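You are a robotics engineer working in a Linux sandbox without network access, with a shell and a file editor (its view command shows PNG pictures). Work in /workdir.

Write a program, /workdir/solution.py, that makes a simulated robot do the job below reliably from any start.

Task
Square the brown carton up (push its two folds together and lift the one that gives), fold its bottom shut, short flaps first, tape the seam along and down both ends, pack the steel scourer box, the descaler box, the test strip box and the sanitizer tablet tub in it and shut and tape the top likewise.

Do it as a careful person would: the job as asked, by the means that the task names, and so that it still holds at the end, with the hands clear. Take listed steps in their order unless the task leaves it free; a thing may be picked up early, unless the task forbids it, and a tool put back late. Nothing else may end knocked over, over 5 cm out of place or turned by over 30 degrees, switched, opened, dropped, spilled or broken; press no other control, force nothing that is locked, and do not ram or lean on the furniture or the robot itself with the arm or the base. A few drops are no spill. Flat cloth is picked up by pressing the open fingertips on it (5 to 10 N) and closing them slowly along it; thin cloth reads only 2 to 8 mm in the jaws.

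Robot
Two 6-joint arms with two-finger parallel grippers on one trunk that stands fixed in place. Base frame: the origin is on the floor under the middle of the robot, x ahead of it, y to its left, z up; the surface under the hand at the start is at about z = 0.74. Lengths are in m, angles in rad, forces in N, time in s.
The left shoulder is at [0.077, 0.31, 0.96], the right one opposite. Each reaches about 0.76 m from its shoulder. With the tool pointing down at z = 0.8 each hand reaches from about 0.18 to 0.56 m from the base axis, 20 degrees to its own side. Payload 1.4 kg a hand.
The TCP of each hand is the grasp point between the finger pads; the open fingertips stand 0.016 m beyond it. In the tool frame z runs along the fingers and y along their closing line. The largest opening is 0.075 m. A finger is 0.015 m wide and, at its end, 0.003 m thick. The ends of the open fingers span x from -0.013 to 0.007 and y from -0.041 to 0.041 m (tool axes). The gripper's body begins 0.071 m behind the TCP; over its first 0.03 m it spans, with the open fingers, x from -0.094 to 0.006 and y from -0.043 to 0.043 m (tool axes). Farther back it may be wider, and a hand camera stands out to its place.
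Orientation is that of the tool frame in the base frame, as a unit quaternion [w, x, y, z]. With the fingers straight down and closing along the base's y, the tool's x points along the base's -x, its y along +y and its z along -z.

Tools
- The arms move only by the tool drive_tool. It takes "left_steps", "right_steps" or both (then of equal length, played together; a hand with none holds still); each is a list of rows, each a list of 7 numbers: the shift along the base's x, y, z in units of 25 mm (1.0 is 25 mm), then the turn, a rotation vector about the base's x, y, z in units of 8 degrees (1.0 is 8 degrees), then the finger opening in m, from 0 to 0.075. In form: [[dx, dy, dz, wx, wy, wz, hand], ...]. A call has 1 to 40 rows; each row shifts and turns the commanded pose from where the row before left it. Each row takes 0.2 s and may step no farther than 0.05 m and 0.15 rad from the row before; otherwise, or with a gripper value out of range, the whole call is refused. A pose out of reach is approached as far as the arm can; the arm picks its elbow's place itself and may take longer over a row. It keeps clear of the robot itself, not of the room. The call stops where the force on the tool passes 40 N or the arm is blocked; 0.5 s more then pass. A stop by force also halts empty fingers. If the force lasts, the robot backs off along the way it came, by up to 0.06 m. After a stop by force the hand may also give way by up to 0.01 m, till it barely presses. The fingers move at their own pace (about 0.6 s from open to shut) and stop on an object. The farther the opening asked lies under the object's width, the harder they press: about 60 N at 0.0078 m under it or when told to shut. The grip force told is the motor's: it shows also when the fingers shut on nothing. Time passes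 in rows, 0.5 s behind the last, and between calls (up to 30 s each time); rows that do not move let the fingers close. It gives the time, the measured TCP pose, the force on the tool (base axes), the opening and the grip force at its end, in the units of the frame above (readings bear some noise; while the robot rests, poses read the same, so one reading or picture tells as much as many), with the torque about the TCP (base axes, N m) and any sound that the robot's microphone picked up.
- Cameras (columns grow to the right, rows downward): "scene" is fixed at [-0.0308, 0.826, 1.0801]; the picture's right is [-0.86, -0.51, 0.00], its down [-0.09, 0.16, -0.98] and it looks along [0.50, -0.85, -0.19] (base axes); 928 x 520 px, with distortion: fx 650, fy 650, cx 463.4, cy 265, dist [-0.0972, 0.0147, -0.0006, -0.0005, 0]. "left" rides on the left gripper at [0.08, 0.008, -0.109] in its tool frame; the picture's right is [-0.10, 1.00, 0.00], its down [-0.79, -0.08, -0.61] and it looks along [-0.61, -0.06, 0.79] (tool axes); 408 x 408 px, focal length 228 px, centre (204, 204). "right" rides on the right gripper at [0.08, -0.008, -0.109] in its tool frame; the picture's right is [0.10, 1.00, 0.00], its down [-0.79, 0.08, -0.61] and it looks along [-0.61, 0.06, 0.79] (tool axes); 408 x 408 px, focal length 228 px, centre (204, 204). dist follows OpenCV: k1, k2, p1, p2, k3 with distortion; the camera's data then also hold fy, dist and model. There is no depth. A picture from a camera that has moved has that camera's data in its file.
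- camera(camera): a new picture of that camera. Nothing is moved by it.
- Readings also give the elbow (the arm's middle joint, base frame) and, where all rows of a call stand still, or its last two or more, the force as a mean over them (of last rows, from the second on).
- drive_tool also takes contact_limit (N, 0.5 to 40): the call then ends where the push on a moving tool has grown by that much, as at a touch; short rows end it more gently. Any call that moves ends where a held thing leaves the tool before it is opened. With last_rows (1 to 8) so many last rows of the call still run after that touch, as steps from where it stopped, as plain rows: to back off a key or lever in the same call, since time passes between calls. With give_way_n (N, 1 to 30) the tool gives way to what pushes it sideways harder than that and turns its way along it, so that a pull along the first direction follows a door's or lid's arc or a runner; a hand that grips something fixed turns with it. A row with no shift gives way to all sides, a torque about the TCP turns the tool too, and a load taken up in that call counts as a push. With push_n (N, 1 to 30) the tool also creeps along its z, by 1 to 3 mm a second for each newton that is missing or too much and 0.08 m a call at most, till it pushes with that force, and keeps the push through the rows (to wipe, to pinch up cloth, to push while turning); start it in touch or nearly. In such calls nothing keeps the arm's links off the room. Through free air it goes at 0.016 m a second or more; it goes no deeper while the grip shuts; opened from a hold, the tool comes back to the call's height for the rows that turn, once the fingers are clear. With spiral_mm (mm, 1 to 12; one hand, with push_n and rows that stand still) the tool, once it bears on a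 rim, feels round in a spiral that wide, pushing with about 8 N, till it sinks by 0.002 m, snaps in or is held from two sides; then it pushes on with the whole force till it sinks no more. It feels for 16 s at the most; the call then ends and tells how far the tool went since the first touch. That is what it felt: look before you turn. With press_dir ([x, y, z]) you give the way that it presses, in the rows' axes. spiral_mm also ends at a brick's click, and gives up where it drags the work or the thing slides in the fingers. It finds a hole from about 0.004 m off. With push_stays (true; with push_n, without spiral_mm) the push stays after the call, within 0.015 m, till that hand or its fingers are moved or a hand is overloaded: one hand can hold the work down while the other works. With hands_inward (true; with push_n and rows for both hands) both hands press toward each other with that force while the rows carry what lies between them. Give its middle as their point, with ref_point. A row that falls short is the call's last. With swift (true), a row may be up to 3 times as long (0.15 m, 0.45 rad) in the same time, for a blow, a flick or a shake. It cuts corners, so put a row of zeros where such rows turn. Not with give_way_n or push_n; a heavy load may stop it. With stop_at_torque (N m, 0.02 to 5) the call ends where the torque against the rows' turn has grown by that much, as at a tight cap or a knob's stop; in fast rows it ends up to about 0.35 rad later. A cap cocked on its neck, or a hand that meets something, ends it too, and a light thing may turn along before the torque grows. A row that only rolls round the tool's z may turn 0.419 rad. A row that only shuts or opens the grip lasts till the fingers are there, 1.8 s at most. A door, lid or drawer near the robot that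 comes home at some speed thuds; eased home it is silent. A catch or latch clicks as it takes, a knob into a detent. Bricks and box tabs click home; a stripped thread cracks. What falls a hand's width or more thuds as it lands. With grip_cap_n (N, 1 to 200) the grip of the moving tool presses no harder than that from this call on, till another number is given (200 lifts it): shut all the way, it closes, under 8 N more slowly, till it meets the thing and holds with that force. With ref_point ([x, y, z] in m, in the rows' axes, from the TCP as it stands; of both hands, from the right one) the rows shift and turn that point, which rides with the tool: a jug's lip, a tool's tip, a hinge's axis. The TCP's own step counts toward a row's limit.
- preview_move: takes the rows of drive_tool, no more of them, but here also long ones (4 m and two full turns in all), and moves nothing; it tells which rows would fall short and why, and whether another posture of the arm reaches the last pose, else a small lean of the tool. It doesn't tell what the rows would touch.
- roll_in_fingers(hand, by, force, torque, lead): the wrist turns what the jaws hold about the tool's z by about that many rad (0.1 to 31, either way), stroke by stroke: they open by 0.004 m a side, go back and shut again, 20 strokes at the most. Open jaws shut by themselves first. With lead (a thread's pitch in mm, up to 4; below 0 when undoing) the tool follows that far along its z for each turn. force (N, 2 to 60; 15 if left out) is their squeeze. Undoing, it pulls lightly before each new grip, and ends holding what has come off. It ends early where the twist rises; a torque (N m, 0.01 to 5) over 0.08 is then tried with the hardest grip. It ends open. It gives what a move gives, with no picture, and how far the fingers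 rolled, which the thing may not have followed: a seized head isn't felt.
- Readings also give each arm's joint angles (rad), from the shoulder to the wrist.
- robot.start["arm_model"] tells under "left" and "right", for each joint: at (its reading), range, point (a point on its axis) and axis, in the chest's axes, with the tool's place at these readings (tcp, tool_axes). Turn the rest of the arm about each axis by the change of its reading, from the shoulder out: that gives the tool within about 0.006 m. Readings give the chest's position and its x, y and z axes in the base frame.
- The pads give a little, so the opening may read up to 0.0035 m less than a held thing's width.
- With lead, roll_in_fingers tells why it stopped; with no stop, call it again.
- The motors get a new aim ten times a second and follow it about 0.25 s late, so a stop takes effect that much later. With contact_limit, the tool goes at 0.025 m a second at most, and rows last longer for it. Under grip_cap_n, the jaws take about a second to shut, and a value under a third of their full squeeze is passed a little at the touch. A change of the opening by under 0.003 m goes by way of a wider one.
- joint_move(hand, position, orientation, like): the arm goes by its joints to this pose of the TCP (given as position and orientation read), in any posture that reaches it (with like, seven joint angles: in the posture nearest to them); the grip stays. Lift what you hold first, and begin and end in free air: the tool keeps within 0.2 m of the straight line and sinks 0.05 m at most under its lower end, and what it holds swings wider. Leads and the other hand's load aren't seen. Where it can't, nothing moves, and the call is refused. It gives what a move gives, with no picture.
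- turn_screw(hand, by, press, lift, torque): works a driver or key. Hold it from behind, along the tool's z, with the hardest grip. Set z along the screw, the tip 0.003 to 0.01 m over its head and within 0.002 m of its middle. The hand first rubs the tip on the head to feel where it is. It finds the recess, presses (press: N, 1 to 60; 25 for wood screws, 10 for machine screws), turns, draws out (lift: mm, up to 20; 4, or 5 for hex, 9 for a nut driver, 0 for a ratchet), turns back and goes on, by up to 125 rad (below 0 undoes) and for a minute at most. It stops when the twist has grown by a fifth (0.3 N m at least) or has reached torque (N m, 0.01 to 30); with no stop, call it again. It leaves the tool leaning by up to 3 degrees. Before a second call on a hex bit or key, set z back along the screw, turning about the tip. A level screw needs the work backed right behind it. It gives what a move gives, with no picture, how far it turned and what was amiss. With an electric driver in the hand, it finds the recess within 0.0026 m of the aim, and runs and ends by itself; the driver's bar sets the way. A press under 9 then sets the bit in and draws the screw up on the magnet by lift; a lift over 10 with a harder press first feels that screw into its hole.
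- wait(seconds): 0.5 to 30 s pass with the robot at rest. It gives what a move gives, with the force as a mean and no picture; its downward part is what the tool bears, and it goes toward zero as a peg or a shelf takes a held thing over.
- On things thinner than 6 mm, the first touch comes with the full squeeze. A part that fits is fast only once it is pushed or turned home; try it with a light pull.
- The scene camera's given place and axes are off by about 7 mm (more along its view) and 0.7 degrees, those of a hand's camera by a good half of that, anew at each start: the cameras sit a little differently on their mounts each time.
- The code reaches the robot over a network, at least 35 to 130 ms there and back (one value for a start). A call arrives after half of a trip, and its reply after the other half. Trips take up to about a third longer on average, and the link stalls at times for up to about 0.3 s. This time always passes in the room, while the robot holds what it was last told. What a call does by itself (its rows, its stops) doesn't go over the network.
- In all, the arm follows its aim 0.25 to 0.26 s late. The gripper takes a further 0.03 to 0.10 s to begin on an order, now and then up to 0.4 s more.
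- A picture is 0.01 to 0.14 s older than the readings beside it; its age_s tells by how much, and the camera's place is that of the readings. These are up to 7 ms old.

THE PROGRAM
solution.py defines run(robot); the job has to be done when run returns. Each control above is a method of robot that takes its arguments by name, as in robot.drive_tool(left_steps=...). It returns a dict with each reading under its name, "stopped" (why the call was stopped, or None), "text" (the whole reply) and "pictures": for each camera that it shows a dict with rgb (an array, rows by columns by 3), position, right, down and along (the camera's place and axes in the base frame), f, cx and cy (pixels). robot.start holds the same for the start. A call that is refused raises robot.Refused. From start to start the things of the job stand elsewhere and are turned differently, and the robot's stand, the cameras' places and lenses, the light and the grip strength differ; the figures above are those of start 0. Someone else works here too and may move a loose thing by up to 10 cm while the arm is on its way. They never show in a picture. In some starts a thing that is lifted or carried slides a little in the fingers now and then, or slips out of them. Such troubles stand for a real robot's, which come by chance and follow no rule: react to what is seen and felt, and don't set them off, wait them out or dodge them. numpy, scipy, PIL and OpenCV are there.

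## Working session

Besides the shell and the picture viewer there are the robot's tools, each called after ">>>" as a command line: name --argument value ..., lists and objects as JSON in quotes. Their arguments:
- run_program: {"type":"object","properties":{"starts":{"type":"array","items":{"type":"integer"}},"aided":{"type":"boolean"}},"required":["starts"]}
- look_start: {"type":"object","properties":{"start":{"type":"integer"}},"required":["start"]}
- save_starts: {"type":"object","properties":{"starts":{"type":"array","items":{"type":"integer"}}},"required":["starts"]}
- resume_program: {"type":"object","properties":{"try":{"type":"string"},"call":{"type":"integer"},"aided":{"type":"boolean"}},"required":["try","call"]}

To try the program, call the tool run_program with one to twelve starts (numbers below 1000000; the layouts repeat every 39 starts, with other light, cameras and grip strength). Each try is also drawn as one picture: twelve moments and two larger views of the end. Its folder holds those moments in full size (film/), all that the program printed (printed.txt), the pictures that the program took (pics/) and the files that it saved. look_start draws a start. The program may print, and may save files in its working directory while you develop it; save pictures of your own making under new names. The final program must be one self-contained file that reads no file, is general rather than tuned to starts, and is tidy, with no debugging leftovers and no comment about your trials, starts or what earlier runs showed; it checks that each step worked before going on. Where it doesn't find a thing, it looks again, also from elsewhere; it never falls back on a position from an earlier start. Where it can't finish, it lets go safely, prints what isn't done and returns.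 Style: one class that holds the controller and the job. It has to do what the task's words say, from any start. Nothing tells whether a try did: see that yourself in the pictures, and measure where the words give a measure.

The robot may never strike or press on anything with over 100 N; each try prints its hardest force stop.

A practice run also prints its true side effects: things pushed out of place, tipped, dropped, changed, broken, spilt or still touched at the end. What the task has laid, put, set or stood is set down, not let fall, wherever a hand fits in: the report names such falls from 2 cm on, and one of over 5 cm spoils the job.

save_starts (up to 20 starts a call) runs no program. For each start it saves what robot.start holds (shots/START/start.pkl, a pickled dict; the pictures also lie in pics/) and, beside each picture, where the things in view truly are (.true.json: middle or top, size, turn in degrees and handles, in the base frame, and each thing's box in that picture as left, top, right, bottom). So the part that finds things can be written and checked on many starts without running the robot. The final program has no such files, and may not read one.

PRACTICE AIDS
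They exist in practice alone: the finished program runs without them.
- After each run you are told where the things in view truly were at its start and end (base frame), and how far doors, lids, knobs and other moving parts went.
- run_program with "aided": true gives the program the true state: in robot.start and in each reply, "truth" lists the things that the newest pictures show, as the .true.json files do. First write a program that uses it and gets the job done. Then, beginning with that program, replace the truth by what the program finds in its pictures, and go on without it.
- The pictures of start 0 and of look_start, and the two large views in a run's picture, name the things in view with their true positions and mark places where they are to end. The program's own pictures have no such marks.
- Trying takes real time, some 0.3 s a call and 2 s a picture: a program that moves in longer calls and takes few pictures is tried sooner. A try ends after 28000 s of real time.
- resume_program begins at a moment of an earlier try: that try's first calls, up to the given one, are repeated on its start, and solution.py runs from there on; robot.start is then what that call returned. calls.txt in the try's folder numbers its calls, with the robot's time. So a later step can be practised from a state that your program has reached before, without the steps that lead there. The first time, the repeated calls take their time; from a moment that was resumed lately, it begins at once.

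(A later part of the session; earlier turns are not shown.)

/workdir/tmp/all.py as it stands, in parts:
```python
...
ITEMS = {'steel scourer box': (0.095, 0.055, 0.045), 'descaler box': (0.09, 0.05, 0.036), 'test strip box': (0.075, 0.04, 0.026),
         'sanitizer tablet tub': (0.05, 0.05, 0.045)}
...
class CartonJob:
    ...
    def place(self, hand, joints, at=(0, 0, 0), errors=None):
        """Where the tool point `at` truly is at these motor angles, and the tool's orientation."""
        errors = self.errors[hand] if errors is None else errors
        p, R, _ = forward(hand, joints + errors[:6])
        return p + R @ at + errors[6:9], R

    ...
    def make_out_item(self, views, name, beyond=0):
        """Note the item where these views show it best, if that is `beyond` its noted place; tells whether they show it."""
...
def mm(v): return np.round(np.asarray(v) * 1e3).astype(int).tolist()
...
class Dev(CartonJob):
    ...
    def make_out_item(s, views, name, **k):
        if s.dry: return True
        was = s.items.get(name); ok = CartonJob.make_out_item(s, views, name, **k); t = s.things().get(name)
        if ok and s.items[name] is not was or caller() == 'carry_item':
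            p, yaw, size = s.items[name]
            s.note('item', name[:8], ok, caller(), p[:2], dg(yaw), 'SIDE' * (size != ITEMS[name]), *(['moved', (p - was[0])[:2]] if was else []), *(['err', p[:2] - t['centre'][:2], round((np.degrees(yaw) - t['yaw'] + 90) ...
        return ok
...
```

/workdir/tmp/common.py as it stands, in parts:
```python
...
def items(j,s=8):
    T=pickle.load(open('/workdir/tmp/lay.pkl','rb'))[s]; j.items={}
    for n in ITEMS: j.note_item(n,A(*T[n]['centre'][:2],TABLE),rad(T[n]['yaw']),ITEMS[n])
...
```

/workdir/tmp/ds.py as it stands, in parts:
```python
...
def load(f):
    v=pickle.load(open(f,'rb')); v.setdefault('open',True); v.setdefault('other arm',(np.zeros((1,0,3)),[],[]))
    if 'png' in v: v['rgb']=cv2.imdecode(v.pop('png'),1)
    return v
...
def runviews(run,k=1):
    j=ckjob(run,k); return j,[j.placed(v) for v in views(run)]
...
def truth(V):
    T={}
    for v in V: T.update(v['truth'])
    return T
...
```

```bash
cd /workdir && cat tmp/dry_all.txt | cut -c1-200; ls runs/071_start16 | grep -v -E 'view_|true_|ck_'; grep -i -E '>>.*(left the|slip|lost|thud|held thing|leaves)' runs/06[4-9]_*/log.txt runs/07[01]_*/log.txt | cut -c1-220
```

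```text
calls.txt
film
film.png
log.txt
pics
printed.txt
solution.py
runs/064_start19/log.txt:  >> 113  heard: thud
runs/066_start32/log.txt:  >> 194  heard: thud, thud
runs/066_start8/log.txt:  >> 183 stopped in row 3 (right hand): the held thing left the tool; the commanded pose is now the measured one
runs/070_start16/log.txt:  >> 214 stopped in row 25 (right hand): the held thing left the tool; the commanded pose is now the measured one heard: thud
runs/071_start16/log.txt:  >> 139  heard: thud
runs/071_start16/log.txt:  >> 140 stopped in row 2 (right hand): the held thing left the tool; the commanded pose is now the measured one
runs/071_start30/log.txt:  >> 212 stopped in row 22 (right hand): the held thing left the tool; the commanded pose is now the measured one heard: thud
```

```bash
cd /workdir && cat tmp/hd.py tmp/ds.py tmp/t8.py; grep -c . runs/071_start16/calls.txt; sed -n 140,152p runs/071_start16/calls.txt | cut -c1-200
```

```text
import os; os.environ["OPENBLAS_NUM_THREADS"]="1"
import sys,glob
RESUME=None; OFFLINE=True
exec(compile(''.join(open(f).read() for f in sorted(glob.glob('/workdir/src/[a-z]_*.py'))),'/workdir/tmp/all.py','exec')); open('/workdir/tmp/all.py','w').write(''.join(open(f).read() for f in sorted(glob.glob('/workdir/src/[a-z]_*.py'))))
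class R0: start=pickle.load(open('/workdir/shots/8/start.pkl','rb'))
L=pickle.load(open('/workdir/tmp/lay.pkl','rb'))
def parked(j):
    for h in SIDE: j.aim[h]=rad([25*SIDE[h],0,78,72,0,0])
def gripped():
    f=sys._getframe()
    while f:
        if f.f_code.co_name=='take_gun': return .022
        if 'size' in f.f_locals and f.f_code.co_name=='carry_item': return f.f_locals['size'][1]
        f=f.f_back
    return 0.
class Fake:
    Refused=RuntimeError; time=0
    def __init__(s,k=8): s.start=pickle.load(open(f'/workdir/shots/{k}/start.pkl','rb'))
    def state(s):
        o=dict(s.start,stopped=None,text='t:',t=s.time); J=s.J
        for h,sd in SIDE.items():
            a=J.aim[h]; g=-sd; o[h+'_joint angles']=[g*a[0],a[1],0,a[2],a[3],np.pi/2-g*a[4],g*a[5]]; o[h+'_width']=max(J.opening[h],gripped())
        return o
    def drive_tool(s,**k): s.time+=.6+.2*max(len(v) for n,v in k.items() if 'steps' in n); return s.state()
    def wait(s,seconds): s.time+=seconds; return s.state()
    def joint_move(s,**k): return s.state()
    def camera(s,camera): return s.start
def dryjob(k,cls=None):
    r=Fake(k); j=r.J=(cls or Dev)(Spy(r,0)); j.dry=True; T=L[k]; parked(j); j.reply=r.state()
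    for h in SIDE: j.command[h]=forward(h,j.aim[h])[:2]
    x,y=T['m'][:2]; j.note_carton(x=x,y=y,yaw=rad(T['yaw']),roll=-np.pi/2,corner=rad(2),bottom=np.zeros(4),top=np.zeros(4))
    for n in ITEMS: j.note_item(n,A(*T[n]['centre'][:2],TABLE),rad(T[n]['yaw']),ITEMS[n])
    g=T.get('red tape gun',{}); j.note_gun(A(*g['centre'][:2],rad(g['yaw'])) if 'centre' in g else A(x+.04,y-.28,0))
    t=T.get('blue tea towel',{}); j.edge=max(.162,t['centre'][0]-.192 if 'centre' in t else x-.2); j.obstacles['leaflet']=leaflet(max(x+.25,.575),y-.03,-np.pi/2)
    return j
exec(open('/workdir/tmp/hd.py').read())
sys.path.insert(0,'/workdir/tmp'); from vm import sheet
def load(f):
    v=pickle.load(open(f,'rb')); v.setdefault('open',True); v.setdefault('other arm',(np.zeros((1,0,3)),[],[]))
    if 'png' in v: v['rgb']=cv2.imdecode(v.pop('png'),1)
    return v
def views(run): return [load(f) for f in sorted(glob.glob(f'/workdir/runs/{run}/view_*.pkl'))]
def job(s,cls=CartonJob):
    class R: start=pickle.load(open(f'/workdir/shots/{s}/start.pkl','rb'))
    return cls(R)
def ckjob(run,k,cls=CartonJob):
    j=cls(R0); j.__dict__.update(pickle.load(open(f'/workdir/runs/{run}/ck_{k}.pkl','rb'))[1]); return j
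def runviews(run,k=1):
    j=ckjob(run,k); return j,[j.placed(v) for v in views(run)]
S56=[0,5,10,13,14,22,25,29,32,37]
def truth(V):
    T={}
    for v in V: T.update(v['truth'])
    return T
ERR=pickle.load(open('/workdir/tmp/err2.pkl','rb'))
def calibrated(s,run='056',cls=CartonJob):
    j=job(s,cls); j.errors=ERR[s]; V=[j.placed(v) for v in views(f'{run}_start{s}')]; return j,V,truth(V)
def ortho(v,z,x0,x1,y0,y1,res,im=None):
    X,Y=np.meshgrid(np.arange(x1,x0,-res),np.arange(y1,y0,-res),indexing='ij'); uv=project(v,np.dstack([X,Y,0*X+z])).astype(np.float32)
    return cv2.remap((v['rgb']*(1-v['hidden'][...,None]) if im is None else im),uv[...,0],uv[...,1],cv2.INTER_LINEAR)
def draw(v,pieces,sc=3,im=None,col=(0,255,0)):
    im=cv2.resize(v['rgb'],None,fx=sc,fy=sc,interpolation=cv2.INTER_CUBIC) if im is None else im
    for p in outline(v,pieces,step=2)[2]: cv2.circle(im,tuple(((p+.5)*sc-.5).round().astype(int).tolist()),1 if sc>1 else 0,col,-1)
    return im
def flip(im): return np.ascontiguousarray(im[::-1,::-1])
def crop(v,im,p,r=90,sc=3):
    x,y=np.clip(project(v,p),r,408-r).astype(int); return np.ascontiguousarray(im[(y-r)*sc:(y+r)*sc,(x-r)*sc:(x+r)*sc][::-1,::-1])
def fit(V,c,shape,g,lee,re=(8,4,3,2)): return fit_outline(V,c,lambda x:(shape(*x),[v['eye'] for v in V]),g,lee,re)
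def untwist(s,V):
    """move the views into the true frame (takes out the common shift)"""
    t=A(*L[s]['m'][:2],rad(L[s]['yaw'])); f=fit(V[:5]+V[6:11],'card',flat_carton,t,[.01,.01,.03])[0]; R=rz(t[2]-f[2])
    for v in V: p,a=v['eye']; v['eye']=R@(p-A(*f[:2],0))+A(*t[:2],0),R@a
exec(open('/workdir/tmp/hd.py').read())
class D(Dev):
    def shove(s,hand,name,edge,way,far):
        Dev.shove(s,hand,name,edge,way,far); s.log+='s'; s.note_gun(s.gun+far*way)
for k in (22,24):
  j=dryjob(k)
  for g in GRASPS[:0]:
    P=dict(right=[dict(j.over_gun(g,j.gun,b),w=.06) for b in (.07,0)]); print(k,j.why(P,['gun']))
for x,y in ((.59,-.59),(.5,-.45),(.3,-.5),(.27,-.38),(.45,-.7),(.56,-.35),(.25,-.65)):
  print(x,y,end=': ')
  for yaw in range(0,360,30):
    j=dryjob(8,D); j.log=''; j.chain(1,2); j.squared=True; j.note_carton(x=.39,y=-.2,yaw=-1.3,corner=np.pi/2,roll=-np.pi,bottom=pairs(90,90)); j.note_gun(A(x,y,rad(yaw)))
    if gaps(j.obstacles['gun'][0].reshape(-1,3),j.slabs('gun','table')).min()<0 or gaps(j.obstacles['gun'][1:].reshape(-1,3),j.slabs('gun','table')).min()<0: print('-',end=' '); continue
    try: j.ready_gun(); print('ok'+j.log,end=' ')
    except Failed as e: print('F'+j.log+str(e)[9:13],end=' ')
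  print(flush=True)
218
140 290.2 s drive_tool
141 290.9 s joint_move
142 291.7 s joint_move
143 292.4 s drive_tool
144 293.2 s joint_move
145 297.4 s drive_tool
146 298.1 s joint_move
147 305.4 s drive_tool
148 305.5 s camera
149 305.5 s camera
150 306.5 s camera
151 306.6 s camera
152 309.8 s drive_tool
```

```bash
cd /workdir && cat > tmp/t10.py <<'E'
exec(open('/workdir/tmp/ds.py').read())
for run in sys.argv[1:]:
    j,V=runviews(run); out=[]
    # survey
    S=[v for v in V if v['n']<=pickle.load(open(f'/workdir/runs/{run}/ck_1.pkl','rb'))[0]]; T=truth(S); j.items={}
    for n in ITEMS:
        ok=j.make_out_item(S,n); out.append('%s %s'%(n[:4], mm(j.items[n][0][:2]-T[n]['centre'][:2])+[round((np.degrees(j.items[n][1])-T[n]['yaw']+90)%180-90)] if ok else 'MISS'))
    out.append('|')
    for v in V:
        if v['tag']=='carry_item':
            j.errors=v['errors']; j.items=dict(v['items']); j.gun=v['gunpose']; p=j.place(v['hand'],v['joints'])[0]
            n=min(j.items,key=lambda n:np.linalg.norm((j.items[n][0]-p)[:2])); ok=j.make_out_item([v],n); t=v['truth'].get(n)
            out.append('%s %s'%(n[:4], (mm(j.items[n][0][:2]-t['centre'][:2])+[round((np.degrees(j.items[n][1])-t['yaw']+90)%180-90)] if t else '?') if ok else 'MISS'))
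    print(run,*out,flush=True)
E
(python3 tmp/t10.py 071_start3 071_start14 071_start22 071_start0 > tmp/o1.txt 2>&1 & python3 tmp/t10.py 071_start5 071_start8 071_start9 070_start19 > tmp/o2.txt 2>&1; wait); cat tmp/o1.txt tmp/o2.txt | cut -c1-420; cat tmp/dry_all.txt | cut -c1-200
```

```text
071_start3 stee [-1, 10, 2] desc [3, 2, -1] test [4, 5, -2] sani [2, 4, 16] | stee MISS stee MISS stee MISS stee MISS stee MISS stee MISS stee MISS stee MISS stee MISS stee MISS stee MISS stee MISS stee MISS stee MISS stee MISS stee MISS stee MISS stee MISS stee MISS stee MISS stee MISS stee MISS stee MISS stee MISS stee MISS stee MISS stee MISS stee MISS stee MISS stee MISS
071_start14 stee [-5, -3, 1] desc [6, -4, -2] test [-4, 2, 4] sani [0, 5, 3] | stee MISS stee MISS stee MISS stee MISS stee MISS stee MISS stee MISS stee MISS stee MISS stee MISS stee MISS stee MISS stee MISS stee MISS stee MISS stee MISS stee MISS stee MISS stee MISS stee MISS stee MISS stee MISS stee MISS stee MISS stee MISS stee MISS
071_start22 stee [0, -5, 1] desc [2, 2, 0] test [1, -3, -1] sani [-1, 0, -12] |
071_start0 stee [-5, 10, 0] desc [5, 8, 0] test [-3, 13, -1] sani [5, 7, -6] | stee [0, 9, 0] desc [-1, 4, 0] desc [2, 11, 0] test [5, 8, 1] sani [3, 8, -6] sani [-1, 8, -25]
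071_start5 stee [-2, 1, -1] desc [1, 1, -1] test [-1, -2, -1] sani [1, -1, 9] | stee [0, -3, -1] stee [-3, 3, -1] stee [-3, 2, -1] desc [1, 1, 0] desc [-12, 2, -1] desc [2, 1, -1] desc [3, -2, -2] test [-3, -2, -1] test [3, 4, -1] test [2, 3, -1] sani [1, -3, 9] sani [-3, -1, -5]
071_start8 stee [-1, 7, 1] desc [1, 10, 1] test [3, 22, -43] sani [3, 2, -33] | stee [-2, 2, 0] desc [2, 3, 0] test [-3, 5, 0] sani [0, 4, -33] sani [-3, 0, -50] sani [-1, 0, -15]
071_start9 stee [-1, 9, 0] desc [4, 2, 0] test [-1, 3, 0] sani [-2, 3, 48] | stee [2, 3, 0] desc [2, 1, 0] desc [0, 1, -1] desc [1, 1, -1] test [5, 3, -1] sani [-2, 4, 48] sani [-1, 3, 37] sani [0, 4, 70]
070_start19 stee [-2, 1, 1] desc [-1, 1, 0] test [-2, 1, 0] sani [0, 2, -1] | stee [1, -2, 0] desc [1, -1, 0] desc [2, 4, 2] test [1, -3, 0] sani [0, 2, -1] sani [1, -1, -3]
0 shift 0 ok spot [399, -200] -74 48s sim 849
1 shift 43 ok spot [390, -200] -74 42s sim 843 | plan_standing_up 1.0 l platform [1, 15] 1.0; l things [3, 13] 0.9
3 shift 50 (drag stee [192, 40] [80, 0]) ok spot [390, -200] -74 51s sim 868 | plan_squaring 0.8 l things [1, 4] 0.8; r things [1, 16] 0.0 3 | plan_standing_up 0.8 l platform [1, 15] 0.8; l things [3,
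14 shift 82 (drag stee [206, 98] [40, -69]) ok spot [382, -216] -74 47s sim 838
22 shift 85 (drag stee [200, 161] [61, -51]) ok spot [386, -200] -75 57s sim 924 | plan_standing_up 1.8 l posts [0, 33] 1.8; l platform [1, 13] 1.0
30 shift 0 ok spot [390, -200] -74 35s sim 852 | plan_standing_up 1.9 l posts [0, 33] 1.9; l platform [1, 13] 1.0
```

>>> run_program --starts '[0,1,3,22,4,6,7,10,15,20,23,27]' --aided true

```text
start 0: the program ran to its end; ended at 1105 s after 511 calls; force stops 0; side effects: none; picture: runs/074_start0/film.png
truly, at the start (base frame, m): brown carton middle [0.491, -0.115, 0.742], turned -90.0 degrees; steel scourer box middle [0.343, 0.089, 0.762], turned -90.0 degrees; brown carton inside top [0.441, -0.114, 0.828], turned -90.0 degrees; descaler box middle [0.61, 0.111, 0.758], turned -96.0 degrees; test strip box middle [0.467, 0.094, 0.753], turned -38.0 degrees; sanitizer tablet tub middle [0.708, 0.07, 0.762], turned 6.0 degrees; brown carton front bottom flap middle [0.392, -0.114, 0.742], turned to 0.0 degrees (shut 90.0, open 0.0); brown carton left bottom flap middle [0.396, -0.079, 0.749], turned to 0.0 degrees (shut 90.0, open 0.0); brown carton back bottom flap middle [0.391, -0.284, 0.752], turned to 0.0 degrees (shut 90.0, open 0.0); brown carton left wall middle [0.491, -0.079, 0.749], turned to 2.0 degrees (shut 90.0, open 0.0); brown carton right bottom flap middle [0.395, -0.319, 0.745], turned to -0.0 degrees (shut 90.0, open 0.0); brown carton back wall middle [0.49, -0.284, 0.752], turned to 178.0 degrees (shut 90.0, open 0.0); blue tea towel middle [0.482, 0.352, 0.764], its own corners [[0.42, 0.448, 0.742], [0.438, 0.317, 0.741], [0.462, 0.25, 0.742], [0.618, 0.431, 0.742]], 27% lying open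; brown carton left top flap middle [0.586, -0.08, 0.749], turned to 0.0 degrees (shut 90.0, open 0.0); brown carton front top flap middle [0.589, -0.115, 0.742], turned to 0.0 degrees (shut 90.0, open 0.0); brown carton back top flap middle [0.589, -0.285, 0.752], turned to 0.0 degrees (shut 90.0, open 0.0)
truly, at the end (base frame, m): brown carton middle [0.501, -0.181, 0.797], turned -78.0 degrees; brown carton right top flap middle [0.431, -0.28, 0.846], turned to 94.3 degrees (shut 90.0, open 0.0); brown carton back top flap middle [0.374, -0.215, 0.853], turned to 90.2 degrees (shut 90.0, open 0.0); brown carton right wall middle [0.442, -0.322, 0.797], turned to 87.8 degrees (shut 90.0, open 0.0); brown carton front top flap middle [0.458, -0.19, 0.853], turned to 90.2 degrees (shut 90.0, open 0.0); blue tea towel middle [0.482, 0.352, 0.764], its own corners [[0.42, 0.448, 0.742], [0.438, 0.317, 0.741], [0.462, 0.25, 0.742], [0.618, 0.431, 0.742]], 27% lying open; brown carton back wall middle [0.332, -0.224, 0.797], turned to 92.2 degrees (shut 90.0, open 0.0); red tape gun middle [0.521, -0.472, 0.769], turned -9.0 degrees; brown carton left top flap middle [0.401, -0.125, 0.849], turned to 90.4 degrees (shut 90.0, open 0.0); brown carton back bottom flap middle [0.374, -0.215, 0.742], turned to 90.0 degrees (shut 90.0, open 0.0); brown carton front bottom flap middle [0.458, -0.19, 0.742], turned to 90.0 degrees (shut 90.0, open 0.0)
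truly, parts that move: brown carton front bottom flap turns from 90 (shut) to 0 (open) degrees: 0 at the start, -1.2 to 90.5 on the way, 90 at the end; brown carton left bottom flap turns from 90 (shut) to 0 (open) degrees: 0 at the start, 0 to 167.7 on the way, 89.7 at the end; brown carton back bottom flap turns from 90 (shut) to 0 (open) degrees: 0 at the start, -9.6 to 90.4 on the way, 90 at the end; brown carton left wall turns from 90 (shut) to 0 (open) degrees: 2 at the start, 2 to 135 on the way, 87.8 at the end; brown carton right bottom flap turns from 90 (shut) to 0 (open) degrees: -0 at the start, -0 to 156.9 on the way, 89.9 at the end; brown carton back wall turns from 90 (shut) to 0 (open) degrees: 178 at the start, 45 to 178 on the way, 92.2 at the end; brown carton left top flap turns from 90 (shut) to 0 (open) degrees: 0 at the start, 0 to 150 on the way, 90.4 at the end; brown carton front top flap turns from 90 (shut) to 0 (open) degrees: 0 at the start, -3.6 to 90.3 on the way, 90.2 at the end
done 511

start 1: the program ran to its end; ended at 936 s after 480 calls; force stops 0; side effects: none; picture: runs/074_start1/film.png
truly, at the start (base frame, m): brown carton middle [0.346, -0.127, 0.742], turned -77.0 degrees; steel scourer box middle [0.237, 0.113, 0.762], turned 82.0 degrees; brown carton inside top [0.298, -0.138, 0.828], turned -77.0 degrees; descaler box middle [0.411, 0.077, 0.758], turned 177.0 degrees; test strip box middle [0.375, 0.175, 0.753], turned -10.0 degrees; sanitizer tablet tub middle [0.574, 0.072, 0.762], turned 130.0 degrees; brown carton left wall middle [0.339, -0.093, 0.749], turned to 2.0 degrees (shut 90.0, open 0.0); brown carton left bottom flap middle [0.246, -0.114, 0.749], turned to 0.0 degrees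 (shut 90.0, open 0.0); blue tea towel middle [0.382, 0.352, 0.764], its own corners [[0.32, 0.448, 0.742], [0.338, 0.317, 0.741], [0.362, 0.25, 0.742], [0.518, 0.431, 0.742]], 27% lying open; brown carton front bottom flap middle [0.25, -0.149, 0.742], turned to 0.0 degrees (shut 90.0, open 0.0); brown carton left top flap middle [0.431, -0.072, 0.749], turned to 0.0 degrees (shut 90.0, open 0.0); brown carton front top flap middle [0.443, -0.106, 0.742], turned to 0.0 degrees (shut 90.0, open 0.0); brown carton back wall middle [0.384, -0.293, 0.752], turned to 178.0 degrees (shut 90.0, open 0.0); brown carton back bottom flap middle [0.287, -0.315, 0.752], turned to 0.0 degrees (shut 90.0, open 0.0); brown carton back top flap middle [0.48, -0.271, 0.752], turned to 0.0 degrees (shut 90.0, open 0.0); red tape gun middle [0.395, -0.482, 0.769], turned 1.0 degrees
truly, at the end (base frame, m): brown carton middle [0.235, -0.302, 0.881], turned -56.0 degrees; brown carton inside top [0.307, -0.253, 0.931], turned -56.0 degrees; descaler box middle [0.411, 0.077, 0.758], turned 177.0 degrees; test strip box middle [0.375, 0.175, 0.753], turned -10.0 degrees; sanitizer tablet tub middle [0.574, 0.072, 0.762], turned 130.0 degrees; red tape gun middle [0.377, -0.567, 0.769], turned 40.0 degrees; brown carton left bottom flap middle [0.262, -0.191, 0.925], turned to 101.5 degrees (shut 90.0, open 0.0); brown carton left wall middle [0.239, -0.155, 0.881], turned to 87.9 degrees (shut 90.0, open 0.0); brown carton back bottom flap middle [0.346, -0.233, 0.937], turned to 90.4 degrees (shut 90.0, open 0.0); brown carton back wall middle [0.382, -0.209, 0.881], turned to 92.1 degrees (shut 90.0, open 0.0); brown carton right top flap middle [0.377, -0.356, 0.787], turned to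 -0.0 degrees (shut 90.0, open 0.0); brown carton front bottom flap middle [0.271, -0.278, 0.937], turned to 90.5 degrees (shut 90.0, open 0.0); brown carton right wall middle [0.377, -0.356, 0.881], turned to 87.9 degrees (shut 90.0, open 0.0); brown carton left top flap middle [0.24, -0.156, 0.787], turned to 0.9 degrees (shut 90.0, open 0.0); brown carton right bottom flap middle [0.354, -0.32, 0.93], turned to 94.9 degrees (shut 90.0, open 0.0); brown carton back top flap middle [0.381, -0.209, 0.783], turned to 0.3 degrees (shut 90.0, open 0.0)
truly, parts that move: brown carton left wall turns from 90 (shut) to 0 (open) degrees: 2 at the start, 2 to 135 on the way, 87.9 at the end; brown carton left bottom flap turns from 90 (shut) to 0 (open) degrees: 0 at the start, 0 to 168.5 on the way, 101.5 at the end; brown carton front bottom flap turns from 90 (shut) to 0 (open) degrees: 0 at the start, -1.5 to 90.6 on the way, 90.5 at the end; brown carton left top flap turns from 90 (shut) to 0 (open) degrees: 0 at the start, 0 to 1.3 on the way, 0.9 at the end; brown carton front top flap turns from 90 (shut) to 0 (open) degrees: 0 at the start, -0.2 to 7.8 on the way, 0.1 at the end; brown carton back wall turns from 90 (shut) to 0 (open) degrees: 178 at the start, 45 to 178 on the way, 92.1 at the end; brown carton back bottom flap turns from 90 (shut) to 0 (open) degrees: 0 at the start, -14.6 to 90.4 on the way, 90.4 at the end; brown carton back top flap turns from 90 (shut) to 0 (open) degrees: 0 at the start, -4.7 to 1.5 on the way, 0.3 at the end
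120 carry_carton Trouble: there is no room for the arms.
153 carry_carton Trouble: there is no room for the arms.
183 carry_carton Trouble: there is no room for the arms.
243 tape_end Trouble: tape is missing on the end wall.
285 tape_end Trouble: tape is missing on the end wall.
324 tape_end Trouble: tape is missing on the end wall.
377 tape_end Trouble: tape is missing on the end wall.
417 tape_end Trouble: tape is missing on the end wall.
460 tape_end Trouble: tape is missing on the end wall.
END 480 taping its bottom Failed('the tape does not stick')

start 3: the program ran to its end; ended at 1294 s after 592 calls; force stops 0; side effects: none; picture: runs/074_start3/film.png
truly, at the start (base frame, m): brown carton middle [0.34, -0.165, 0.742], turned -90.0 degrees; steel scourer box middle [0.192, 0.04, 0.762], turned 178.0 degrees; brown carton inside top [0.29, -0.165, 0.828], turned -90.0 degrees; descaler box middle [0.37, 0.012, 0.758], turned 173.0 degrees; test strip box middle [0.31, 0.125, 0.753], turned -51.0 degrees; sanitizer tablet tub middle [0.525, 0.105, 0.762], turned -16.0 degrees; brown carton back wall middle [0.34, -0.335, 0.752], turned to 178.0 degrees (shut 90.0, open 0.0); blue tea towel middle [0.332, 0.302, 0.764], its own corners [[0.27, 0.398, 0.742], [0.288, 0.267, 0.741], [0.312, 0.2, 0.742], [0.468, 0.381, 0.742]], 27% lying open; brown carton back bottom flap middle [0.241, -0.335, 0.752], turned to 0.0 degrees (shut 90.0, open 0.0); brown carton left wall middle [0.34, -0.13, 0.749], turned to 2.0 degrees (shut 90.0, open 0.0); brown carton front bottom flap middle [0.241, -0.165, 0.742], turned to 0.0 degrees (shut 90.0, open 0.0); brown carton left bottom flap middle [0.245, -0.13, 0.749], turned to 0.0 degrees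 (shut 90.0, open 0.0); brown carton back top flap middle [0.439, -0.335, 0.752], turned to 0.0 degrees (shut 90.0, open 0.0); brown carton front top flap middle [0.439, -0.165, 0.742], turned to 0.0 degrees (shut 90.0, open 0.0); brown carton left top flap middle [0.435, -0.13, 0.749], turned to 0.0 degrees (shut 90.0, open 0.0); red tape gun middle [0.349, -0.54, 0.769], turned 0.0 degrees
truly, at the end (base frame, m): brown carton middle [0.452, -0.173, 0.797], turned -69.0 degrees; brown carton right top flap middle [0.398, -0.281, 0.844], turned to 96.2 degrees (shut 90.0, open 0.0); brown carton back top flap middle [0.332, -0.225, 0.853], turned to 90.1 degrees (shut 90.0, open 0.0); brown carton right wall middle [0.415, -0.32, 0.797], turned to 87.7 degrees (shut 90.0, open 0.0); red tape gun middle [0.346, -0.542, 0.769], turned -2.0 degrees; brown carton front top flap middle [0.412, -0.188, 0.853], turned to 90.3 degrees (shut 90.0, open 0.0); brown carton back wall middle [0.292, -0.24, 0.797], turned to 92.3 degrees (shut 90.0, open 0.0); blue tea towel middle [0.332, 0.302, 0.764], its own corners [[0.27, 0.398, 0.742], [0.288, 0.267, 0.741], [0.312, 0.2, 0.742], [0.468, 0.381, 0.742]], 27% lying open; brown carton left top flap middle [0.346, -0.132, 0.848], turned to 91.2 degrees (shut 90.0, open 0.0)
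truly, parts that move: brown carton back wall turns from 90 (shut) to 0 (open) degrees: 178 at the start, 46.5 to 178 on the way, 92.3 at the end; brown carton back bottom flap turns from 90 (shut) to 0 (open) degrees: 0 at the start, -10.1 to 90.4 on the way, 90 at the end; brown carton left wall turns from 90 (shut) to 0 (open) degrees: 2 at the start, 2 to 133.5 on the way, 87.7 at the end; brown carton front bottom flap turns from 90 (shut) to 0 (open) degrees: 0 at the start, -1.5 to 90.5 on the way, 90.2 at the end; brown carton left bottom flap turns from 90 (shut) to 0 (open) degrees: 0 at the start, 0 to 165.6 on the way, 89.7 at the end; brown carton back top flap turns from 90 (shut) to 0 (open) degrees: 0 at the start, -9.3 to 90.4 on the way, 90.1 at the end; brown carton front top flap turns from 90 (shut) to 0 (open) degrees: 0 at the start, -1.3 to 90.3 on the way, 90.3 at the end; brown carton left top flap turns from 90 (shut) to 0 (open) degrees: 0 at the start, 0 to 151.1 on the way, 91.2 at the end
392 fold_long_flaps Trouble: a move was stopped (stopped in row 3 (left hand): the arm was blocked (hand on something outside); the commanded pose is now the measured one).
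done 592

start 22: the program ran to its end; ended at 1180 s after 549 calls; force stops 0; side effects: none; picture: runs/074_start22/film.png
truly, at the start (base frame, m): brown carton middle [0.269, -0.073, 0.742], turned -77.0 degrees; steel scourer box middle [0.2, 0.161, 0.762], turned -106.0 degrees; brown carton inside top [0.221, -0.084, 0.828], turned -77.0 degrees; descaler box middle [0.452, 0.145, 0.758], turned -146.0 degrees; test strip box middle [0.351, 0.233, 0.753], turned -98.0 degrees; sanitizer tablet tub middle [0.549, 0.141, 0.762], turned 12.0 degrees; brown carton left wall middle [0.261, -0.039, 0.749], turned to 2.0 degrees (shut 90.0, open 0.0); brown carton left bottom flap middle [0.169, -0.06, 0.749], turned to 0.0 degrees (shut 90.0, open 0.0); brown carton left top flap middle [0.354, -0.018, 0.749], turned to 0.0 degrees (shut 90.0, open 0.0); brown carton front bottom flap middle [0.173, -0.095, 0.742], turned to 0.0 degrees (shut 90.0, open 0.0); brown carton front top flap middle [0.366, -0.051, 0.742], turned to 0.0 degrees (shut 90.0, open 0.0); blue tea towel middle [0.332, 0.402, 0.764], its own corners [[0.27, 0.498, 0.742], [0.287, 0.367, 0.741], [0.312, 0.301, 0.742], [0.468, 0.482, 0.742]], 27% lying open; brown carton back wall middle [0.307, -0.239, 0.752], turned to 178.0 degrees (shut 90.0, open 0.0); brown carton back bottom flap middle [0.21, -0.261, 0.752], turned to 0.0 degrees (shut 90.0, open 0.0); brown carton back top flap middle [0.403, -0.217, 0.752], turned to 0.0 degrees (shut 90.0, open 0.0); cream linen tray middle [0.6, 0.425, 0.755], turned -90.0 degrees
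truly, at the end (base frame, m): brown carton middle [0.477, -0.163, 0.797], turned -75.0 degrees; brown carton right top flap middle [0.413, -0.265, 0.846], turned to 94.2 degrees (shut 90.0, open 0.0); blue tea towel middle [0.332, 0.402, 0.764], its own corners [[0.27, 0.498, 0.742], [0.287, 0.367, 0.741], [0.312, 0.301, 0.742], [0.468, 0.482, 0.742]], 27% lying open; red tape gun middle [0.362, -0.423, 0.769], turned 6.0 degrees; brown carton right wall middle [0.426, -0.306, 0.797], turned to 87.7 degrees (shut 90.0, open 0.0); brown carton back top flap middle [0.353, -0.203, 0.853], turned to 90.1 degrees (shut 90.0, open 0.0); brown carton front top flap middle [0.436, -0.174, 0.853], turned to 90.3 degrees (shut 90.0, open 0.0); brown carton back wall middle [0.311, -0.214, 0.797], turned to 92.3 degrees (shut 90.0, open 0.0); brown carton left top flap middle [0.376, -0.112, 0.848], turned to 91.0 degrees (shut 90.0, open 0.0); cream linen tray middle [0.6, 0.425, 0.755], turned -90.0 degrees
truly, parts that move: brown carton left wall turns from 90 (shut) to 0 (open) degrees: 2 at the start, 2 to 135 on the way, 87.7 at the end; brown carton left bottom flap turns from 90 (shut) to 0 (open) degrees: 0 at the start, 0 to 166.3 on the way, 89.7 at the end; brown carton left top flap turns from 90 (shut) to 0 (open) degrees: 0 at the start, 0 to 150.9 on the way, 91 at the end; brown carton front bottom flap turns from 90 (shut) to 0 (open) degrees: 0 at the start, -1.5 to 90.5 on the way, 90.3 at the end; brown carton front top flap turns from 90 (shut) to 0 (open) degrees: 0 at the start, -3 to 90.3 on the way, 90.3 at the end; brown carton back wall turns from 90 (shut) to 0 (open) degrees: 178 at the start, 45 to 178 on the way, 92.3 at the end; brown carton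 back bottom flap turns from 90 (shut) to 0 (open) degrees: 0 at the start, -7.2 to 90.5 on the way, 90 at the end; brown carton back top flap turns from 90 (shut) to 0 (open) degrees: 0 at the start, -11.9 to 90.4 on the way, 90.1 at the end
done 549

start 4: the program ran to its end; ended at 300 s after 122 calls; force stops 0; side effects: none; picture: runs/074_start4/film.png
truly, at the start (base frame, m): steel scourer box middle [0.341, 0.059, 0.762], turned -89.0 degrees; brown carton inside top [0.279, -0.16, 0.828], turned -75.0 degrees; descaler box middle [0.469, 0.084, 0.758], turned 40.0 degrees; test strip box middle [0.348, 0.151, 0.753], turned 7.0 degrees; sanitizer tablet tub middle [0.654, 0.022, 0.762], turned 12.0 degrees; brown carton left wall middle [0.318, -0.113, 0.749], turned to 2.0 degrees (shut 90.0, open 0.0); blue tea towel middle [0.382, 0.352, 0.764], its own corners [[0.32, 0.448, 0.742], [0.338, 0.317, 0.741], [0.362, 0.25, 0.742], [0.518, 0.431, 0.742]], 27% lying open; brown carton front top flap middle [0.422, -0.121, 0.742], turned to 0.0 degrees (shut 90.0, open 0.0); brown carton left top flap middle [0.409, -0.088, 0.749], turned to 0.0 degrees (shut 90.0, open 0.0); brown carton back wall middle [0.372, -0.311, 0.752], turned to 178.0 degrees (shut 90.0, open 0.0); brown carton left bottom flap middle [0.226, -0.138, 0.749], turned to 0.0 degrees (shut 90.0, open 0.0); brown carton front bottom flap middle [0.232, -0.173, 0.742], turned to 0.0 degrees (shut 90.0, open 0.0); brown carton back top flap middle [0.467, -0.284, 0.752], turned to 0.0 degrees (shut 90.0, open 0.0); brown carton back bottom flap middle [0.277, -0.337, 0.752], turned to 0.0 degrees (shut 90.0, open 0.0); brown carton right wall middle [0.382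, -0.345, 0.745], turned to 2.0 degrees (shut 90.0, open 0.0); brown carton right bottom flap middle [0.29, -0.37, 0.745], turned to -0.0 degrees (shut 90.0, open 0.0)
truly, at the end (base frame, m): brown carton middle [0.321, -0.106, 0.742], turned -77.0 degrees; steel scourer box middle [0.337, 0.071, 0.762], turned -85.0 degrees; brown carton inside top [0.273, -0.117, 0.828], turned -77.0 degrees; descaler box middle [0.469, 0.084, 0.758], turned 40.0 degrees; test strip box middle [0.348, 0.151, 0.753], turned 7.0 degrees; sanitizer tablet tub middle [0.654, 0.022, 0.762], turned 12.0 degrees; brown carton left top flap middle [0.406, -0.051, 0.749], turned to 0.0 degrees (shut 90.0, open 0.0); brown carton left wall middle [0.314, -0.071, 0.749], turned to 2.0 degrees (shut 90.0, open 0.0); brown carton front top flap middle [0.418, -0.084, 0.742], turned to 0.0 degrees (shut 90.0, open 0.0); brown carton back bottom flap middle [0.262, -0.293, 0.752], turned to 0.0 degrees (shut 90.0, open 0.0); brown carton front bottom flap middle [0.225, -0.127, 0.742], turned to 0.0 degrees (shut 90.0, open 0.0); brown carton left bottom flap middle [0.221, -0.092, 0.749], turned to 0.0 degrees (shut 90.0, open 0.0); brown carton right bottom flap middle [0.273, -0.327, 0.745], turned to -0.0 degrees (shut 90.0, open 0.0); brown carton back wall middle [0.358, -0.272, 0.752], turned to 178.0 degrees (shut 90.0, open 0.0); brown carton right wall middle [0.366, -0.306, 0.745], turned to 2.0 degrees (shut 90.0, open 0.0); blue tea towel middle [0.382, 0.352, 0.764], its own corners [[0.32, 0.448, 0.742], [0.338, 0.317, 0.741], [0.362, 0.25, 0.742], [0.518, 0.431, 0.742]], 27% lying open
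truly, parts that move: brown carton left wall turns from 90 (shut) to 0 (open) degrees: 2 at the start, 2 to 2 on the way, 2 at the end; brown carton front top flap turns from 90 (shut) to 0 (open) degrees: 0 at the start, 0 to 0 on the way, 0 at the end; brown carton left top flap turns from 90 (shut) to 0 (open) degrees: 0 at the start, 0 to 0 on the way, 0 at the end; brown carton back wall turns from 90 (shut) to 0 (open) degrees: 178 at the start, 178 to 178 on the way, 178 at the end; brown carton left bottom flap turns from 90 (shut) to 0 (open) degrees: 0 at the start, 0 to 0 on the way, 0 at the end; brown carton front bottom flap turns from 90 (shut) to 0 (open) degrees: 0 at the start, 0 to 0 on the way, 0 at the end; brown carton back top flap turns from 90 (shut) to 0 (open) degrees: 0 at the start, 0 to 0 on the way, 0 at the end; brown carton back bottom flap turns from 90 (shut) to 0 (open) degrees: 0 at the start, 0 to 0 on the way, 0 at the end
89 square_up Trouble: the fold does not give.
98 square_up Trouble: there is no room for the fingers at the folds.
106 square_up Trouble: there is no room for the fingers at the folds.
114 square_up Trouble: there is no room for the fingers at the folds.
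END 122 squaring the carton up Failed('the carton does not stay square')

start 6: the program ran to its end; ended at 1224 s after 580 calls; force stops 0; side effects: none; picture: runs/074_start6/film.png
truly, at the start (base frame, m): brown carton middle [0.514, -0.179, 0.742], turned -101.0 degrees; steel scourer box middle [0.301, 0.073, 0.762], turned -54.0 degrees; brown carton inside top [0.465, -0.17, 0.828], turned -101.0 degrees; descaler box middle [0.503, 0.048, 0.758], turned 115.0 degrees; test strip box middle [0.399, 0.024, 0.753], turned 85.0 degrees; sanitizer tablet tub middle [0.66, 0.04, 0.762], turned 142.0 degrees; blue tea towel middle [0.432, 0.252, 0.764], its own corners [[0.37, 0.348, 0.742], [0.388, 0.217, 0.741], [0.412, 0.15, 0.742], [0.568, 0.331, 0.742]], 27% lying open; brown carton front bottom flap middle [0.417, -0.161, 0.742], turned to 0.0 degrees (shut 90.0, open 0.0); brown carton left bottom flap middle [0.427, -0.127, 0.749], turned to 0.0 degrees (shut 90.0, open 0.0); brown carton back bottom flap middle [0.385, -0.328, 0.752], turned to 0.0 degrees (shut 90.0, open 0.0); brown carton right bottom flap middle [0.383, -0.363, 0.745], turned to -0.0 degrees (shut 90.0, open 0.0); brown carton left wall middle [0.52, -0.145, 0.749], turned to 2.0 degrees (shut 90.0, open 0.0); brown carton back wall middle [0.482, -0.346, 0.752], turned to 178.0 degrees (shut 90.0, open 0.0); brown carton left top flap middle [0.614, -0.162, 0.749], turned to 0.0 degrees (shut 90.0, open 0.0); brown carton front top flap middle [0.611, -0.198, 0.742], turned to 0.0 degrees (shut 90.0, open 0.0); brown carton back top flap middle [0.579, -0.364, 0.752], turned to 0.0 degrees (shut 90.0, open 0.0)
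truly, at the end (base frame, m): brown carton middle [0.468, -0.172, 0.797], turned -76.0 degrees; brown carton right top flap middle [0.402, -0.273, 0.845], turned to 95.2 degrees (shut 90.0, open 0.0); brown carton right wall middle [0.413, -0.315, 0.797], turned to 87.7 degrees (shut 90.0, open 0.0); brown carton back top flap middle [0.343, -0.21, 0.853], turned to 90.0 degrees (shut 90.0, open 0.0); brown carton front top flap middle [0.426, -0.183, 0.853], turned to 90.2 degrees (shut 90.0, open 0.0); brown carton back wall middle [0.301, -0.22, 0.797], turned to 92.3 degrees (shut 90.0, open 0.0); red tape gun middle [0.446, -0.594, 0.769], turned -1.0 degrees; blue tea towel middle [0.432, 0.252, 0.764], its own corners [[0.37, 0.348, 0.742], [0.388, 0.217, 0.741], [0.412, 0.15, 0.742], [0.568, 0.331, 0.742]], 27% lying open; brown carton left top flap middle [0.367, -0.12, 0.849], turned to 90.0 degrees (shut 90.0, open 0.0)
truly, parts that move: brown carton front bottom flap turns from 90 (shut) to 0 (open) degrees: 0 at the start, 0 to 90.6 on the way, 90 at the end; brown carton left bottom flap turns from 90 (shut) to 0 (open) degrees: 0 at the start, 0 to 169.1 on the way, 89.7 at the end; brown carton back bottom flap turns from 90 (shut) to 0 (open) degrees: 0 at the start, -7.7 to 90.4 on the way, 90 at the end; brown carton right bottom flap turns from 90 (shut) to 0 (open) degrees: -0 at the start, -0 to 158.8 on the way, 89.9 at the end; brown carton left wall turns from 90 (shut) to 0 (open) degrees: 2 at the start, 2 to 135 on the way, 87.7 at the end; brown carton back wall turns from 90 (shut) to 0 (open) degrees: 178 at the start, 45 to 178 on the way, 92.3 at the end; brown carton left top flap turns from 90 (shut) to 0 (open) degrees: 0 at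 the start, 0 to 149.5 on the way, 90 at the end; brown carton front top flap turns from 90 (shut) to 0 (open) degrees: 0 at the start, -3 to 90.3 on the way, 90.2 at the end
413 carry_carton Trouble: there is no room for the arms.
440 carry_carton Trouble: there is no room for the arms.
done 580

start 7: the program ran to its end; ended at 1369 s after 630 calls; force stops 0; side effects: none; picture: runs/074_start7/film.png
truly, at the start (base frame, m): brown carton middle [0.444, -0.068, 0.742], turned -73.0 degrees; steel scourer box middle [0.309, 0.153, 0.762], turned 62.0 degrees; brown carton inside top [0.397, -0.083, 0.828], turned -73.0 degrees; descaler box middle [0.52, 0.12, 0.758], turned 162.0 degrees; test strip box middle [0.413, 0.133, 0.753], turned 142.0 degrees; sanitizer tablet tub middle [0.681, 0.059, 0.762], turned 50.0 degrees; brown carton left bottom flap middle [0.343, -0.063, 0.749], turned to 0.0 degrees (shut 90.0, open 0.0); brown carton front bottom flap middle [0.35, -0.098, 0.742], turned to 0.0 degrees (shut 90.0, open 0.0); brown carton left wall middle [0.434, -0.035, 0.749], turned to 2.0 degrees (shut 90.0, open 0.0); brown carton back bottom flap middle [0.401, -0.26, 0.752], turned to 0.0 degrees (shut 90.0, open 0.0); brown carton back wall middle [0.495, -0.23, 0.752], turned to 178.0 degrees (shut 90.0, open 0.0); brown carton right bottom flap middle [0.415, -0.292, 0.745], turned to -0.0 degrees (shut 90.0, open 0.0); brown carton left top flap middle [0.524, -0.006, 0.749], turned to 0.0 degrees (shut 90.0, open 0.0); brown carton front top flap middle [0.538, -0.039, 0.742], turned to 0.0 degrees (shut 90.0, open 0.0); brown carton right wall middle [0.505, -0.264, 0.745], turned to 2.0 degrees (shut 90.0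, open 0.0); blue tea towel middle [0.432, 0.352, 0.764], its own corners [[0.37, 0.448, 0.742], [0.388, 0.317, 0.741], [0.412, 0.25, 0.742], [0.568, 0.431, 0.742]], 27% lying open
truly, at the end (base frame, m): brown carton middle [0.396, -0.174, 0.797], turned -58.0 degrees; brown carton right top flap middle [0.366, -0.29, 0.844], turned to 96.2 degrees (shut 90.0, open 0.0); brown carton back top flap middle [0.289, -0.249, 0.853], turned to 90.2 degrees (shut 90.0, open 0.0); brown carton right wall middle [0.39, -0.326, 0.797], turned to 87.7 degrees (shut 90.0, open 0.0); brown carton front top flap middle [0.36, -0.197, 0.853], turned to 90.2 degrees (shut 90.0, open 0.0); blue tea towel middle [0.432, 0.352, 0.764], its own corners [[0.37, 0.448, 0.742], [0.388, 0.317, 0.741], [0.412, 0.25, 0.742], [0.568, 0.431, 0.742]], 27% lying open; brown carton back wall middle [0.253, -0.272, 0.797], turned to 92.3 degrees (shut 90.0, open 0.0); red tape gun middle [0.502, -0.481, 0.769], turned 6.0 degrees; brown carton left top flap middle [0.284, -0.156, 0.849], turned to 90.0 degrees (shut 90.0, open 0.0); brown carton back bottom flap middle [0.289, -0.249, 0.742], turned to 90.0 degrees (shut 90.0, open 0.0); brown carton left wall middle [0.259, -0.12, 0.797], turned to 87.7 degrees (shut 90.0, open 0.0)
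truly, parts that move: brown carton left bottom flap turns from 90 (shut) to 0 (open) degrees: 0 at the start, 0 to 167.6 on the way, 89.7 at the end; brown carton front bottom flap turns from 90 (shut) to 0 (open) degrees: 0 at the start, -1.5 to 90.5 on the way, 90 at the end; brown carton left wall turns from 90 (shut) to 0 (open) degrees: 2 at the start, 2 to 135 on the way, 87.7 at the end; brown carton back bottom flap turns from 90 (shut) to 0 (open) degrees: 0 at the start, -13.1 to 90.5 on the way, 90 at the end; brown carton back wall turns from 90 (shut) to 0 (open) degrees: 178 at the start, 45 to 178 on the way, 92.3 at the end; brown carton right bottom flap turns from 90 (shut) to 0 (open) degrees: -0 at the start, -0 to 156 on the way, 89.9 at the end; brown carton left top flap turns from 90 (shut) to 0 (open) degrees: 0 at the start, 0 to 150.1 on the way, 90 at the end; brown carton front top flap turns from 90 (shut) to 0 (open) degrees: 0 at the start, -3.5 to 90.3 on the way, 90.2 at the end
386 fold_long_flaps Trouble: a move was stopped (stopped in row 3 (left hand): the arm was blocked (hand on something outside); the commanded pose is now the measured one).
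435 carry_carton Trouble: there is no room for the arms.
467 carry_carton Trouble: there is no room for the arms.
493 carry_carton Trouble: there is no room for the arms.
564 carry_carton Trouble: there is no room for the arms.
done 630

start 10: the program ran to its end; ended at 1767 s after 674 calls; force stops 0; side effects: none; picture: runs/074_start10/film.png
truly, at the start (base frame, m): steel scourer box middle [0.28, 0.074, 0.762], turned -42.0 degrees; brown carton inside top [0.328, -0.188, 0.828], turned -77.0 degrees; descaler box middle [0.653, 0.035, 0.758], turned -126.0 degrees; test strip box middle [0.389, 0.056, 0.753], turned 65.0 degrees; sanitizer tablet tub middle [0.534, 0.005, 0.762], turned 95.0 degrees; brown carton left bottom flap middle [0.276, -0.164, 0.749], turned to 0.0 degrees (shut 90.0, open 0.0); brown carton left wall middle [0.368, -0.142, 0.749], turned to 2.0 degrees (shut 90.0, open 0.0); brown carton front bottom flap middle [0.28, -0.199, 0.742], turned to 0.0 degrees (shut 90.0, open 0.0); blue tea towel middle [0.382, 0.302, 0.764], its own corners [[0.32, 0.398, 0.742], [0.338, 0.267, 0.741], [0.362, 0.2, 0.742], [0.518, 0.381, 0.742]], 27% lying open; brown carton back wall middle [0.415, -0.342, 0.752], turned to 178.0 degrees (shut 90.0, open 0.0); brown carton back bottom flap middle [0.318, -0.364, 0.752], turned to 0.0 degrees (shut 90.0, open 0.0); brown carton left top flap middle [0.461, -0.121, 0.749], turned to 0.0 degrees (shut 90.0, open 0.0); brown carton front top flap middle [0.473, -0.154, 0.742], turned to 0.0 degrees (shut 90.0, open 0.0); brown carton back top flap middle [0.511, -0.319, 0.752], turned to 0.0 degrees (shut 90.0, open 0.0); red tape gun middle [0.424, -0.525, 0.769], turned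 8.0 degrees; carton leaflet middle [0.723, -0.259, 0.873], turned -93.0 degrees
truly, at the end (base frame, m): brown carton middle [0.311, -0.226, 0.797], turned 106.0 degrees; steel scourer box middle [0.436, -0.185, 0.772], turned -71.0 degrees; brown carton inside top [0.394, -0.202, 0.748], turned 106.0 degrees; descaler box middle [0.604, 0.071, 0.758], turned -125.0 degrees; test strip box middle [0.389, 0.056, 0.753], turned 65.0 degrees; sanitizer tablet tub middle [0.534, 0.005, 0.762], turned 95.0 degrees; brown carton front top flap middle [0.311, -0.226, 0.896], turned to 0.6 degrees (shut 90.0, open 0.0); brown carton back top flap middle [0.476, -0.171, 0.896], turned to -1.1 degrees (shut 90.0, open 0.0); brown carton right top flap middle [0.359, -0.082, 0.892], turned to -0.0 degrees (shut 90.0, open 0.0); brown carton left top flap middle [0.428, -0.315, 0.892], turned to 0.0 degrees (shut 90.0, open 0.0); brown carton back wall middle [0.476, -0.171, 0.797], turned to 92.2 degrees (shut 90.0, open 0.0); brown carton right wall middle [0.359, -0.082, 0.797], turned to 87.8 degrees (shut 90.0, open 0.0); brown carton left wall middle [0.428, -0.315, 0.797], turned to 87.8 degrees (shut 90.0, open 0.0); brown carton front bottom flap middle [0.352, -0.214, 0.742], turned to 90.4 degrees (shut 90.0, open 0.0); brown carton back bottom flap middle [0.434, -0.183, 0.742], turned to 90.1 degrees (shut 90.0, open 0.0); brown carton right bottom flap middle [0.373, -0.123, 0.746], turned to 90.9 degrees (shut 90.0, open 0.0)
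truly, parts that move: brown carton left bottom flap turns from 90 (shut) to 0 (open) degrees: 0 at the start, 0 to 167.9 on the way, 91.7 at the end; brown carton left wall turns from 90 (shut) to 0 (open) degrees: 2 at the start, 2 to 135 on the way, 87.8 at the end; brown carton front bottom flap turns from 90 (shut) to 0 (open) degrees: 0 at the start, 0 to 90.6 on the way, 90.4 at the end; brown carton back wall turns from 90 (shut) to 0 (open) degrees: 178 at the start, 45 to 178 on the way, 92.2 at the end; brown carton back bottom flap turns from 90 (shut) to 0 (open) degrees: 0 at the start, -10.8 to 90.4 on the way, 90.1 at the end; brown carton left top flap turns from 90 (shut) to 0 (open) degrees: 0 at the start, 0 to 0 on the way, 0 at the end; brown carton front top flap turns from 90 (shut) to 0 (open) degrees: 0 at the start, -2 to 1.5 on the way, 0.6 at the end; brown carton back top flap turns from 90 (shut) to 0 (open) degrees: 0 at the start, -11.6 to 6.1 on the way, -1.1 at the end
300 pack_next Trouble: the descaler box is not where it was.
314 pack_next Trouble: the descaler box is not where it was.
328 pack_next Trouble: the descaler box is not where it was.
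342 pack_next Trouble: the descaler box is not where it was.
356 pack_next Trouble: the descaler box is not where it was.
370 pack_next Trouble: the descaler box is not where it was.
384 pack_next Trouble: the descaler box is not where it was.
398 pack_next Trouble: the descaler box is not where it was.
412 pack_next Trouble: the descaler box is not where it was.
426 pack_next Trouble: the descaler box is not where it was.
440 pack_next Trouble: the descaler box is not where it was.
454 pack_next Trouble: the descaler box is not where it was.
468 pack_next Trouble: the descaler box is not where it was.
482 pack_next Trouble: the descaler box is not where it was.
496 pack_next Trouble: the descaler box is not where it was.
510 pack_next Trouble: the descaler box is not where it was.
524 pack_next Trouble: the descaler box is not where it was.
538 pack_next Trouble: the descaler box is not where it was.
552 pack_next Trouble: the descaler box is not where it was.
566 pack_next Trouble: the descaler box is not where it was.
580 pack_next Trouble: the descaler box is not where it was.
594 pack_next Trouble: the descaler box is not where it was.
608 pack_next Trouble: the descaler box is not where it was.
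622 pack_next Trouble: the descaler box is not where it was.
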